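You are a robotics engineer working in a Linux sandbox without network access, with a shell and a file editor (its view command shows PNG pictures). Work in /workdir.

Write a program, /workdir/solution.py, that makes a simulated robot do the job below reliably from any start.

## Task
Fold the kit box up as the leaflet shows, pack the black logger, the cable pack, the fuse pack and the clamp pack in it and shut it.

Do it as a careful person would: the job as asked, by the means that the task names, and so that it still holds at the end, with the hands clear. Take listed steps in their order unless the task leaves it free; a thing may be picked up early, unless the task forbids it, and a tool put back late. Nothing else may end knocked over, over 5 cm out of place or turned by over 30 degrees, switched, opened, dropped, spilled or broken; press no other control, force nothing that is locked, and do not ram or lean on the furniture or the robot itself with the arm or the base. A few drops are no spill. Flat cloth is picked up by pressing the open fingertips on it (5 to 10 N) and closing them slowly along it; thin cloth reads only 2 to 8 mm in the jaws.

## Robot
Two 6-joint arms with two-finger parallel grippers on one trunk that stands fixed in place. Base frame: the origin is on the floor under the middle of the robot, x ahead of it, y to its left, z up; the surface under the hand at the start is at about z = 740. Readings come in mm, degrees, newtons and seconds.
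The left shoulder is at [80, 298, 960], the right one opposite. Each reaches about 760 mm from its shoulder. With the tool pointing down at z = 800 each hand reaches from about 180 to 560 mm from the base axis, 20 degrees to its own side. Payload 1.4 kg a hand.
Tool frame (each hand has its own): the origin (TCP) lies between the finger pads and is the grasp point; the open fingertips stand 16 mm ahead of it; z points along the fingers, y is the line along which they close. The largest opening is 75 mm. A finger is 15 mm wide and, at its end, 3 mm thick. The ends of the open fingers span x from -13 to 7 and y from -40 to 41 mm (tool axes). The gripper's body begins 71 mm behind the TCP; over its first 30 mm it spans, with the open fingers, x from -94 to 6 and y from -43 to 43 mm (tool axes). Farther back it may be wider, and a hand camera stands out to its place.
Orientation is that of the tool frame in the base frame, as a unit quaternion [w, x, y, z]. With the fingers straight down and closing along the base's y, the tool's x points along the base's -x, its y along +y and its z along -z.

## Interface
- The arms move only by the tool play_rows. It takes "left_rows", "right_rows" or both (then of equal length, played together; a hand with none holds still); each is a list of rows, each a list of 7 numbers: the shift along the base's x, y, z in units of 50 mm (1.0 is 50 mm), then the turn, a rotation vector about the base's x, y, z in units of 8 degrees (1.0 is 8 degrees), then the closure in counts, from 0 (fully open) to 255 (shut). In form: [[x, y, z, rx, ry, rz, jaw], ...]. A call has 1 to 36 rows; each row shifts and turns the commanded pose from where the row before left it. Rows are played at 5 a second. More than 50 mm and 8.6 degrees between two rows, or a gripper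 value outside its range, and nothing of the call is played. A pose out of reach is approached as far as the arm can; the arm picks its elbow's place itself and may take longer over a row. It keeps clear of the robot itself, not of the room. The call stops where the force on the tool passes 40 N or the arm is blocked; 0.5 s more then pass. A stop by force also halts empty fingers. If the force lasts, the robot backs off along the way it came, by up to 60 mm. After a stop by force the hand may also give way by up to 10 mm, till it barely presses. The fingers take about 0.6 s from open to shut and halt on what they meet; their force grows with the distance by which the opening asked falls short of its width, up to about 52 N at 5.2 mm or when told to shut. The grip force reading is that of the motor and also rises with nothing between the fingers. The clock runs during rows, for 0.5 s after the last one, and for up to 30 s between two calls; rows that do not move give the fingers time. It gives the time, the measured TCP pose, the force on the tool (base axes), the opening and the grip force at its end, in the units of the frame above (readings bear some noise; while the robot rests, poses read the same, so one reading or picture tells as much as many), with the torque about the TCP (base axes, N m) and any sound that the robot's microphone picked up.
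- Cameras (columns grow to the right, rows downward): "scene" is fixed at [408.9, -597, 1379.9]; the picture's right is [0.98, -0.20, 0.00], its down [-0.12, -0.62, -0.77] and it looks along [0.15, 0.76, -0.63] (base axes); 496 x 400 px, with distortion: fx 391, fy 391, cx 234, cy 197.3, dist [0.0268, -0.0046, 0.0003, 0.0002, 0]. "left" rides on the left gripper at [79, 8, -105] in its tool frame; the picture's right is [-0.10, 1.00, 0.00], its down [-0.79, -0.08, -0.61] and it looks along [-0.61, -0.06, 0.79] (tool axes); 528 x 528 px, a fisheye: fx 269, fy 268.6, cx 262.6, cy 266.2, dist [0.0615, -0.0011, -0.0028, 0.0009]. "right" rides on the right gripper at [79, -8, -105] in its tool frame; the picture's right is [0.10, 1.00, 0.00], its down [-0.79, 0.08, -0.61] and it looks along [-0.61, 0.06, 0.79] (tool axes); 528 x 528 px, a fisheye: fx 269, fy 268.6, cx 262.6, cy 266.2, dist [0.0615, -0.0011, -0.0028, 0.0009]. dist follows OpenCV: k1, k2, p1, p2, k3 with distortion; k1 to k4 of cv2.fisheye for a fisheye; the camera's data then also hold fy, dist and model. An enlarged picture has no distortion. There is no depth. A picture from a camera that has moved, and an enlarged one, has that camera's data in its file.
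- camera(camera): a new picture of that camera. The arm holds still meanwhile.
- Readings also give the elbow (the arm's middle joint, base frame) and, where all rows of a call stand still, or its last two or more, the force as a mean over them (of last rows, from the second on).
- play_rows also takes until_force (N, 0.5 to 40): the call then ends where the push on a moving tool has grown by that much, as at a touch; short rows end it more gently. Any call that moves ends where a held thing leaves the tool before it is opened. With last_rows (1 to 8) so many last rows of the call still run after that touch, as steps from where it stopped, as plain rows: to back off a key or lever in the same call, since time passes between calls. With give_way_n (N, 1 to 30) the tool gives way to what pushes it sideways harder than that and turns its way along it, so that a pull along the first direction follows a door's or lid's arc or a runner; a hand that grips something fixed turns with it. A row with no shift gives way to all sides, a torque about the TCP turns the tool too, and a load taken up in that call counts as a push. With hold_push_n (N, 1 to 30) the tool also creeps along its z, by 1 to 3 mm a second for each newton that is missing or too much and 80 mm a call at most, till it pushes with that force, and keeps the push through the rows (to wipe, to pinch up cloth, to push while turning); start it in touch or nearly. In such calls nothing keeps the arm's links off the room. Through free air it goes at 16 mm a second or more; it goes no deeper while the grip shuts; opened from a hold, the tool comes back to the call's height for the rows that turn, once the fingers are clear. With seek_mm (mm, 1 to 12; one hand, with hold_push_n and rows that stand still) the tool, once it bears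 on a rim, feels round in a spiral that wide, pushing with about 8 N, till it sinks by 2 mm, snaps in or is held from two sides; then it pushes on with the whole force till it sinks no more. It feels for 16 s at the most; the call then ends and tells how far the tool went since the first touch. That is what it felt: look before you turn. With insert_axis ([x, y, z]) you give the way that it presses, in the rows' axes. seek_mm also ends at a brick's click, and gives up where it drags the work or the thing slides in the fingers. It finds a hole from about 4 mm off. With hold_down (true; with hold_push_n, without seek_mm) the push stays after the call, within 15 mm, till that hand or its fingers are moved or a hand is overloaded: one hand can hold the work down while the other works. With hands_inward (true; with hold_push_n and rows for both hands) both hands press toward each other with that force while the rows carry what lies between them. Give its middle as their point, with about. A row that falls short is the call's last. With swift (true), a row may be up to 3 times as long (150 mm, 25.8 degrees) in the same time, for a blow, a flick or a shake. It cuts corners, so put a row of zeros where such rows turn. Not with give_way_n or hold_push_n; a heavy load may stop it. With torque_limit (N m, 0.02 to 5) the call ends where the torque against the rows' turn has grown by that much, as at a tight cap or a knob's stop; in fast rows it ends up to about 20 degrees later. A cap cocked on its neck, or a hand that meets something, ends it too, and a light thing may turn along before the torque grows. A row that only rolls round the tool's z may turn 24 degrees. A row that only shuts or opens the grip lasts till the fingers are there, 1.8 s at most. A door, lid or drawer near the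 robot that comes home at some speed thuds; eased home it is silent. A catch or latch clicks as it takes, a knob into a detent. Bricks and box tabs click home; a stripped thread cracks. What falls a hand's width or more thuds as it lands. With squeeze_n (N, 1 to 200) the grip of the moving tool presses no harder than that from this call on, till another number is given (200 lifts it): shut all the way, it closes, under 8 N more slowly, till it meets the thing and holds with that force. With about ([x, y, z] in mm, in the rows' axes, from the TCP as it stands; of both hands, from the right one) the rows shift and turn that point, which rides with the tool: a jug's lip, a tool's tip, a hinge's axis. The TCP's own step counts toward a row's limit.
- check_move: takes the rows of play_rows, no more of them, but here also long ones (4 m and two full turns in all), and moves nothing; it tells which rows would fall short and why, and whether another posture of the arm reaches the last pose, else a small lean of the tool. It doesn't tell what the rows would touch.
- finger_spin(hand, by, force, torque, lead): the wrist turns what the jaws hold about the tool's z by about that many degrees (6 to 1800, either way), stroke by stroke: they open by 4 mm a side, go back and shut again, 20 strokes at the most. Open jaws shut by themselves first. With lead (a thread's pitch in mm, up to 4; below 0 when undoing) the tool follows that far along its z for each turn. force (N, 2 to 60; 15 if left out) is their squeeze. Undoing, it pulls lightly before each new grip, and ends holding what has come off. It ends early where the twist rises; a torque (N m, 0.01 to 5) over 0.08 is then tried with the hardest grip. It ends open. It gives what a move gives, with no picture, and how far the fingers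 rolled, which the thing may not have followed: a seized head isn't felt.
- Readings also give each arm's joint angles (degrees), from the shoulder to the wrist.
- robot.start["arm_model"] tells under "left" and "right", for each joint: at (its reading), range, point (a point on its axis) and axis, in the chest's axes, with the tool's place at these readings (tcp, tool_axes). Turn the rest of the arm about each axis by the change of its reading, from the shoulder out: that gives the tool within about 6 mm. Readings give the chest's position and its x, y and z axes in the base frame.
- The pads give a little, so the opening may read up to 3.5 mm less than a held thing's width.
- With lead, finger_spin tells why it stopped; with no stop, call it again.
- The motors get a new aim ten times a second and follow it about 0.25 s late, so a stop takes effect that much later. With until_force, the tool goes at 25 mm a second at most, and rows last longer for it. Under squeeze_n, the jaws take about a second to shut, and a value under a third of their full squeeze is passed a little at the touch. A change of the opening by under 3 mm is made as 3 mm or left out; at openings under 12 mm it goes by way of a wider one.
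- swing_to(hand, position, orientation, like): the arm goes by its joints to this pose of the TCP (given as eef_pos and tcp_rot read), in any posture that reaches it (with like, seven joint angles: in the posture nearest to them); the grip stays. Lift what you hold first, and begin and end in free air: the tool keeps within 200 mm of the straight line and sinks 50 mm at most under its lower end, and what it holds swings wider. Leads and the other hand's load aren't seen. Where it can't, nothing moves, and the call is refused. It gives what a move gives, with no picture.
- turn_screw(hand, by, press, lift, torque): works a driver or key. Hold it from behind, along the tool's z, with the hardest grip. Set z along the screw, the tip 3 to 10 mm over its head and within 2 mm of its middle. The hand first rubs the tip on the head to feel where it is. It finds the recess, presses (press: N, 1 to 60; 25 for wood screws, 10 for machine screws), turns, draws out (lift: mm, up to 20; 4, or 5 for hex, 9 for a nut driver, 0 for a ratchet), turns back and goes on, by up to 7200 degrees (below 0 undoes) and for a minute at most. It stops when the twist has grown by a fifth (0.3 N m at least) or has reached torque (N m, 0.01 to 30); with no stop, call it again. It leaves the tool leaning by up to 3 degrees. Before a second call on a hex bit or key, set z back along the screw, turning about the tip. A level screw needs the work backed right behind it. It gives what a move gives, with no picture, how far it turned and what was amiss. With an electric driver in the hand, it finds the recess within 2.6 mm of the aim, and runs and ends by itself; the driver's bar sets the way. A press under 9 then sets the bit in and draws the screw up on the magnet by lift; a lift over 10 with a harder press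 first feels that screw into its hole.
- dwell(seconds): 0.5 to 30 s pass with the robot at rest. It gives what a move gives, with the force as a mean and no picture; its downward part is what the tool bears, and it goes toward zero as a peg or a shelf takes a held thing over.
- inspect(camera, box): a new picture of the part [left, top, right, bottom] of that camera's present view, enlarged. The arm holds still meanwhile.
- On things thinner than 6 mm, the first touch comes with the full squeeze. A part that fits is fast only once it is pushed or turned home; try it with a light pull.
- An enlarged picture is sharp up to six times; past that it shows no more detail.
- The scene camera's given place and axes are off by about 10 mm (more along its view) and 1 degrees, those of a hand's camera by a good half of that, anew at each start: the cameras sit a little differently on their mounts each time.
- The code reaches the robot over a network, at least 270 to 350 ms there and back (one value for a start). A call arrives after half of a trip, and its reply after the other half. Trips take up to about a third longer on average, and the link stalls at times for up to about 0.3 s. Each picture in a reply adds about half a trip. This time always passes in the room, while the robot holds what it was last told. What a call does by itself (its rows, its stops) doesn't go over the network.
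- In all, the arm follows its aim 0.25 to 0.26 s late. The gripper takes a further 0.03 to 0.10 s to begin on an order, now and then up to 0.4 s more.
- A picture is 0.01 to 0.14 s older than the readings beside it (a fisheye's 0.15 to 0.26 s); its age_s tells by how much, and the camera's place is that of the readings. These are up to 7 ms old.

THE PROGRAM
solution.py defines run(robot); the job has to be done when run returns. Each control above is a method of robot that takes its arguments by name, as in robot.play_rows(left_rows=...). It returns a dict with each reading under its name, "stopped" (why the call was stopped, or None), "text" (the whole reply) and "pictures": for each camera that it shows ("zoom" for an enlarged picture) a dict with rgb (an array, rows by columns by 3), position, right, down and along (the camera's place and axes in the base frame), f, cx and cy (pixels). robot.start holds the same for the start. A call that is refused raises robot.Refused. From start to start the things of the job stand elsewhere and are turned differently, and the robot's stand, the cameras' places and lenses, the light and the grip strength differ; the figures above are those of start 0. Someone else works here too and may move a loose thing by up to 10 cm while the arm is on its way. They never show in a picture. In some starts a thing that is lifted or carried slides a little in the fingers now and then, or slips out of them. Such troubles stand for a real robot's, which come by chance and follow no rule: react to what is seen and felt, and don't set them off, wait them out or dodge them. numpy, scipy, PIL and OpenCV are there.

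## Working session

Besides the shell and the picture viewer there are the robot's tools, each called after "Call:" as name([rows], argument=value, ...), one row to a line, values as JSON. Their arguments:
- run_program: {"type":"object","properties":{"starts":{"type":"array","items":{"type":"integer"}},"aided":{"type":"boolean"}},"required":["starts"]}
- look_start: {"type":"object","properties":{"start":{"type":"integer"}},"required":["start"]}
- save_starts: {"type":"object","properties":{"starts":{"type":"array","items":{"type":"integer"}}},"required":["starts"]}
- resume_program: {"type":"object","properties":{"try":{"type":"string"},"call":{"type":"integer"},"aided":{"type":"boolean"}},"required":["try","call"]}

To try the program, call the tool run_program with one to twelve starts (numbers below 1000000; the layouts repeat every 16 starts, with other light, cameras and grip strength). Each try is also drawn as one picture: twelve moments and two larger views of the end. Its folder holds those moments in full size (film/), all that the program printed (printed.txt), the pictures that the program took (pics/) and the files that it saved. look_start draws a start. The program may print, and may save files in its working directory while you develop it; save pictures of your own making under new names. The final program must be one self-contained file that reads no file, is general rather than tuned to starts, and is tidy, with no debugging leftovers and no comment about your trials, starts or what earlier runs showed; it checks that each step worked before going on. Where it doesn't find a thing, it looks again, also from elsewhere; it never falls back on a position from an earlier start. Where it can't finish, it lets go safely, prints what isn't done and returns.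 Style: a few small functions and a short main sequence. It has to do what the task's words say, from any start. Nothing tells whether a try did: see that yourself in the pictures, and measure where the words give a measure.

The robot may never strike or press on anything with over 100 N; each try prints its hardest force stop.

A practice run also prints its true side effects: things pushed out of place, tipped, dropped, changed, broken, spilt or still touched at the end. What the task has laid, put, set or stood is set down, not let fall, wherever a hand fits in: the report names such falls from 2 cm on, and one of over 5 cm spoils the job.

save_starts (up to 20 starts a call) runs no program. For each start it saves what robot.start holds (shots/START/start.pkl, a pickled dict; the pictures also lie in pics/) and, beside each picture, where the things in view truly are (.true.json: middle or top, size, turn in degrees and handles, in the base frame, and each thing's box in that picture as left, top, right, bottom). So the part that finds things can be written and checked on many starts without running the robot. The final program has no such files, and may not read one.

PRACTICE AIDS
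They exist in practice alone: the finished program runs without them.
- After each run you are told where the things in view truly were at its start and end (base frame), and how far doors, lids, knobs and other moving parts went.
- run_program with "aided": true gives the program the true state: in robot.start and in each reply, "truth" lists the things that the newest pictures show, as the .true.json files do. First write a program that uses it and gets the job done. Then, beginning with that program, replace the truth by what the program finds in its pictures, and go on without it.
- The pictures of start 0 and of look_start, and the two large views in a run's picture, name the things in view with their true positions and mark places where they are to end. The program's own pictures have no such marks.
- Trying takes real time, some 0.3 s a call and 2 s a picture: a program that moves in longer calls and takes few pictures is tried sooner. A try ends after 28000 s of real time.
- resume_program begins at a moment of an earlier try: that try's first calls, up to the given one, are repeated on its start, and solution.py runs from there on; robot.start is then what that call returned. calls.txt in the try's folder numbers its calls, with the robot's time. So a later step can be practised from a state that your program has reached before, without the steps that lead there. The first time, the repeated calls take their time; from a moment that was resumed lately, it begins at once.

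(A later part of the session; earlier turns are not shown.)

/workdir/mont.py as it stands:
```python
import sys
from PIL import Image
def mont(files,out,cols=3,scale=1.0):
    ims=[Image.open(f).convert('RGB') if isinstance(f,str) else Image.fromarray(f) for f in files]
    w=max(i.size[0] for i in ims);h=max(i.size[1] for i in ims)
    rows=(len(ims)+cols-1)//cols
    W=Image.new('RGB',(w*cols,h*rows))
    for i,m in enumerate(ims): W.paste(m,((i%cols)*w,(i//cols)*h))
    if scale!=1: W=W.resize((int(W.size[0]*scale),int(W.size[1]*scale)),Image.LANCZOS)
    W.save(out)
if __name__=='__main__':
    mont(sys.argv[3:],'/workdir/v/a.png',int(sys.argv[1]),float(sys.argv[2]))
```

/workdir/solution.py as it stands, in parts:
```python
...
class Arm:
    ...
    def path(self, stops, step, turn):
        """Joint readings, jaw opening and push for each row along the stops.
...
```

```bash
cd /workdir; cmp solution.py old/v126/solution.py && echo "solution unchanged"; for d in runs/127_start*; do echo "$d printed: [$(cat $d/printed.txt)]"; done; python3 - <<'E'
import glob,os,cv2,numpy as np
from mont import mont
ims=[];ends=[]
for d in sorted(glob.glob('runs/127_start*')):
    fs=sorted(glob.glob(d+'/pics/*_left.png'))
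    def green(f):
        im=cv2.imread(f).astype(int); b,g,r=im[...,0],im[...,1],im[...,2]
        return ((g>r+25)&(g>b+10)).sum(), ((b>r+35)&(b>g+15))[60:400,100:430].sum()
    cand=[f for f in fs[-8:] if green(f)[0]>300]
    f=cand[-1]; print(d,[os.path.basename(x)[:3] for x in fs[-6:]],os.path.basename(f))
    im=cv2.imread(f)[...,::-1].copy(); cv2.putText(im,d[-4:]+' '+os.path.basename(f)[:3],(150,40),0,1,(255,0,0),2); ims.append(im)
    ends.append(cv2.imread(fs[-1])[...,::-1].copy())
mont(ims,'v/a.png',4,0.7); mont(ends,'v/b.png',4,0.55)
E
```

```text
solution unchanged
runs/127_start2003 printed: []
runs/127_start3009 printed: []
runs/127_start3010 printed: []
runs/127_start3011 printed: []
runs/127_start3012 printed: []
runs/127_start3013 printed: []
runs/127_start3014 printed: []
runs/127_start3015 printed: []
runs/127_start3017 printed: []
runs/127_start3019 printed: []
runs/127_start3021 printed: []
runs/127_start3022 printed: []
runs/127_start2003 ['531', '535', '538', '540', '569', '571'] 540_left.png
runs/127_start3009 ['541', '545', '548', '550', '579', '581'] 550_left.png
runs/127_start3010 ['516', '520', '523', '525', '553', '555'] 525_left.png
runs/127_start3011 ['521', '525', '528', '530', '559', '561'] 530_left.png
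runs/127_start3012 ['560', '564', '567', '569', '589', '591'] 569_left.png
runs/127_start3013 ['553', '557', '560', '562', '582', '584'] 562_left.png
runs/127_start3014 ['542', '544', '574', '576', '578', '580'] 544_left.png
runs/127_start3015 ['593', '597', '601', '603', '624', '626'] 603_left.png
runs/127_start3017 ['518', '522', '525', '527', '556', '558'] 527_left.png
runs/127_start3019 ['512', '516', '519', '521', '550', '552'] 521_left.png
runs/127_start3021 ['480', '484', '487', '489', '509', '511'] 489_left.png
runs/127_start3022 ['501', '505', '508', '510', '538', '540'] 510_left.png
```

View /workdir/v/a.png

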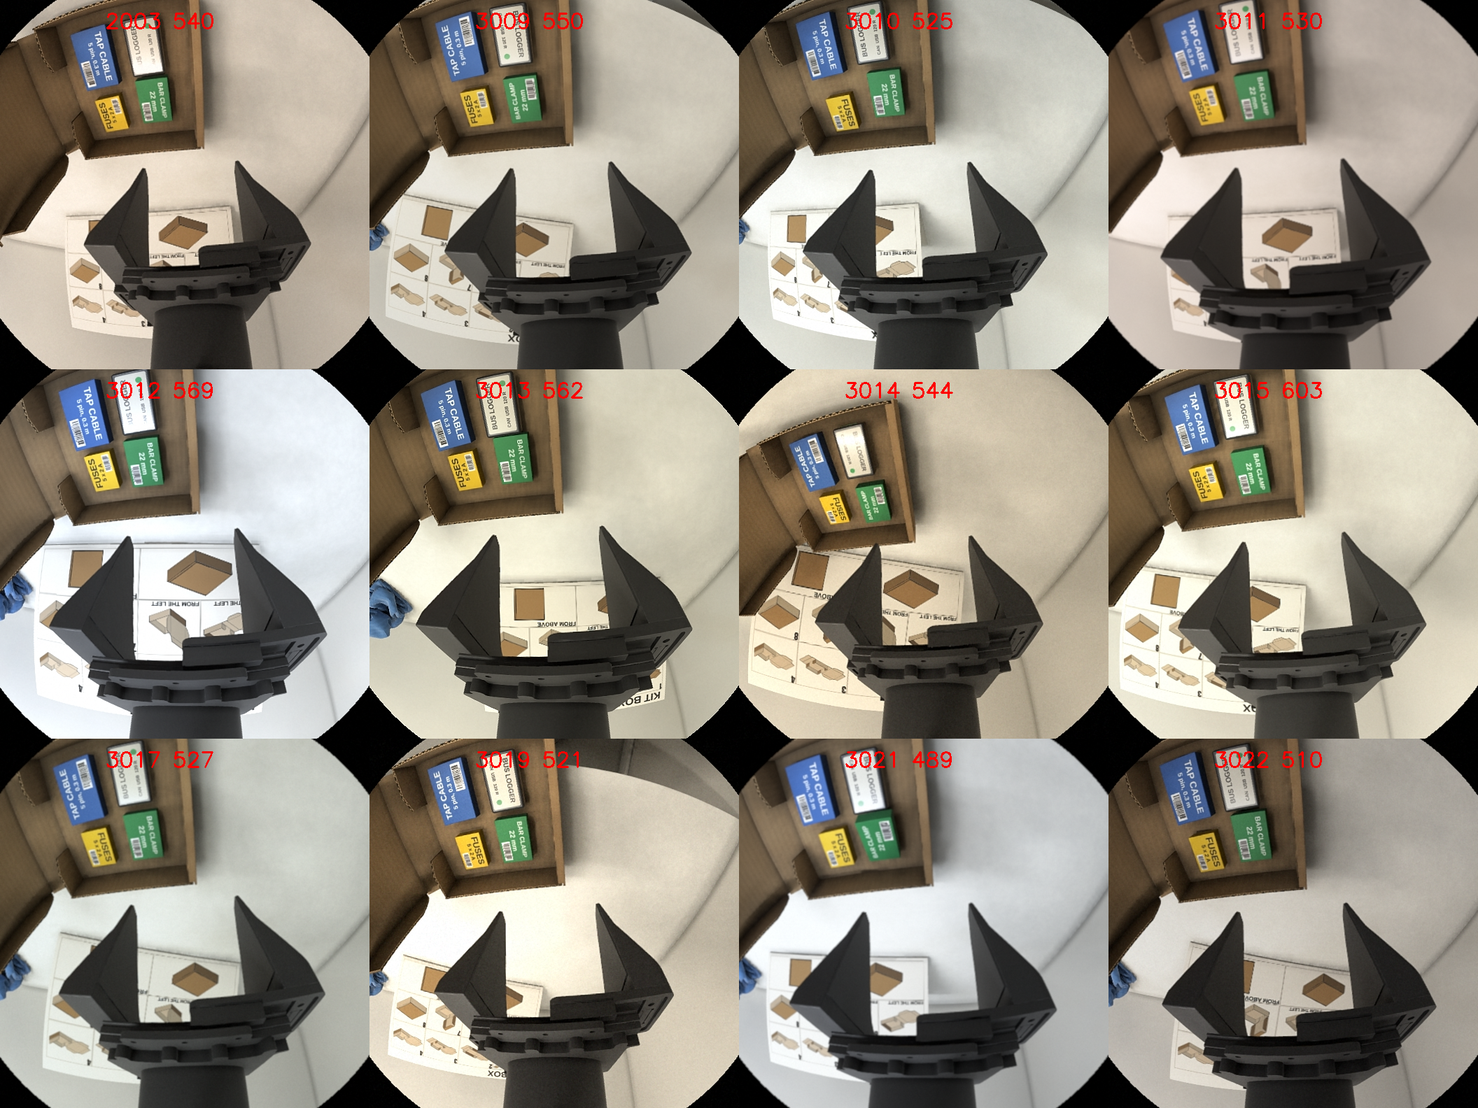

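View /workdir/v/b.png

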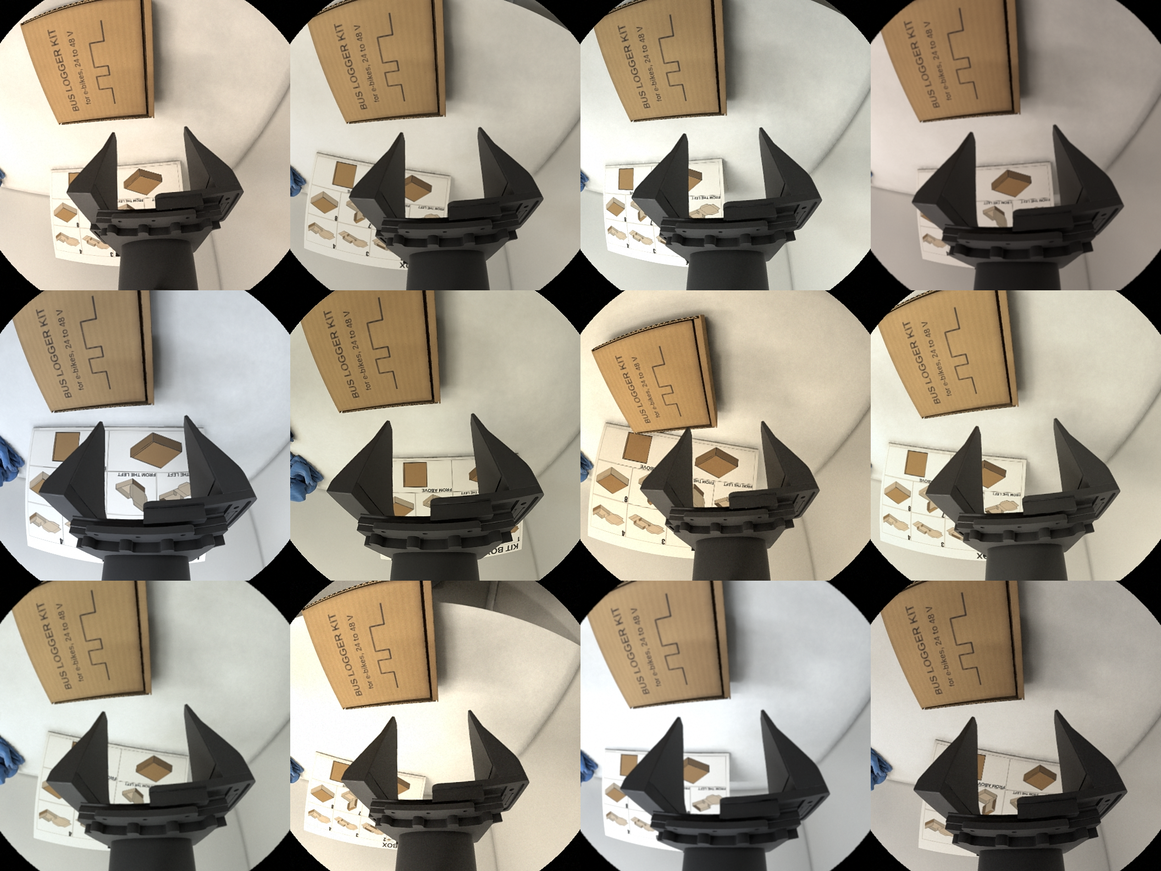

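```bash
cd /workdir && ls runs/127_start3012 runs/127_start3012/film | tr '\n' ' '; echo; for s in 3012 3015; do echo $s; awk '{print $4}' runs/127_start$s/calls.txt | sort | uniq -c | tr '\n' ' '; echo; grep -n -i -E "stop|force" runs/127_start$s/calls.txt | head; echo swings: $(grep swing_to runs/127_start$s/calls.txt | awk '{print $1"@"$2}' | tr '\n' ' '); done; echo 3011 swings: $(grep swing_to runs/127_start3011/calls.txt | awk '{print $1"@"$2}' | tr '\n' ' '); ls runs/127_start2003/pics | grep right.png | tail -12 | tr '\n' ' '; python3 - <<'E'
import glob
from mont import mont
fs=[f for f in sorted(glob.glob('runs/127_start2003/pics/*_right.png')) if int(f.split('/')[-1][:3])>440]
mont(fs[-10:],'v/a.png',5,0.5); print([f[-13:-10] for f in fs[-10:]])
E
```

```text
runs/127_start3012: calls.txt film film.png pics printed.txt solution.py  runs/127_start3012/film: 00_0s.png 01_41s.png 02_103s.png 03_148s.png 04_215s.png 05_345s.png 06_496s.png 07_767s.png 08_898s.png 09_1053s.png 10_1302s.png 11_1507s.png 
3012
    111 camera      10 check_move       5 dwell     397 play_rows       9 swing_to 
swings: 1@0.9 2@1.9 64@137.9 65@139.0 130@320.3 131@321.3 265@754.6 421@1225.3 422@1226.4
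3015
    115 camera      19 check_move       3 dwell     425 play_rows       6 swing_to 
swings: 1@0.9 2@1.9 145@335.8 146@336.8 556@1452.4 557@1453.5
3011 swings: 1@0.9 2@2.0 485@1340.2 486@1341.2 491@1350.5 496@1361.6
038_right.png 040_right.png 043_right.png 045_right.png 457_right.png 460_right.png 467_right.png 471_right.png 479_right.png 482_right.png 487_right.png 492_right.png ['457', '460', '467', '471', '479', '482', '487', '492']
```

View /workdir/v/a.png

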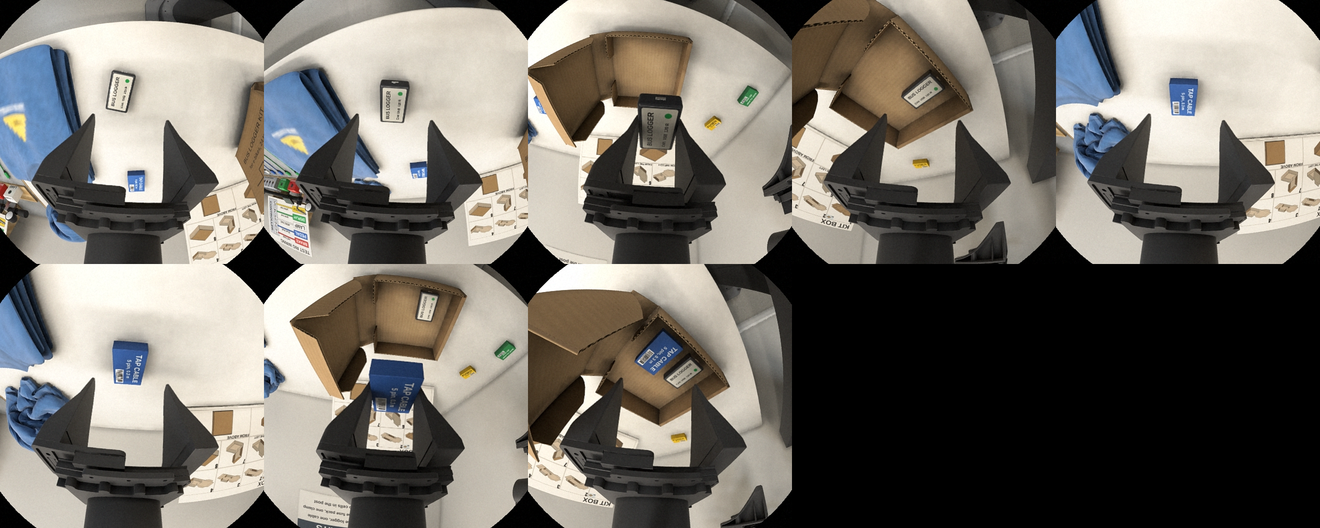

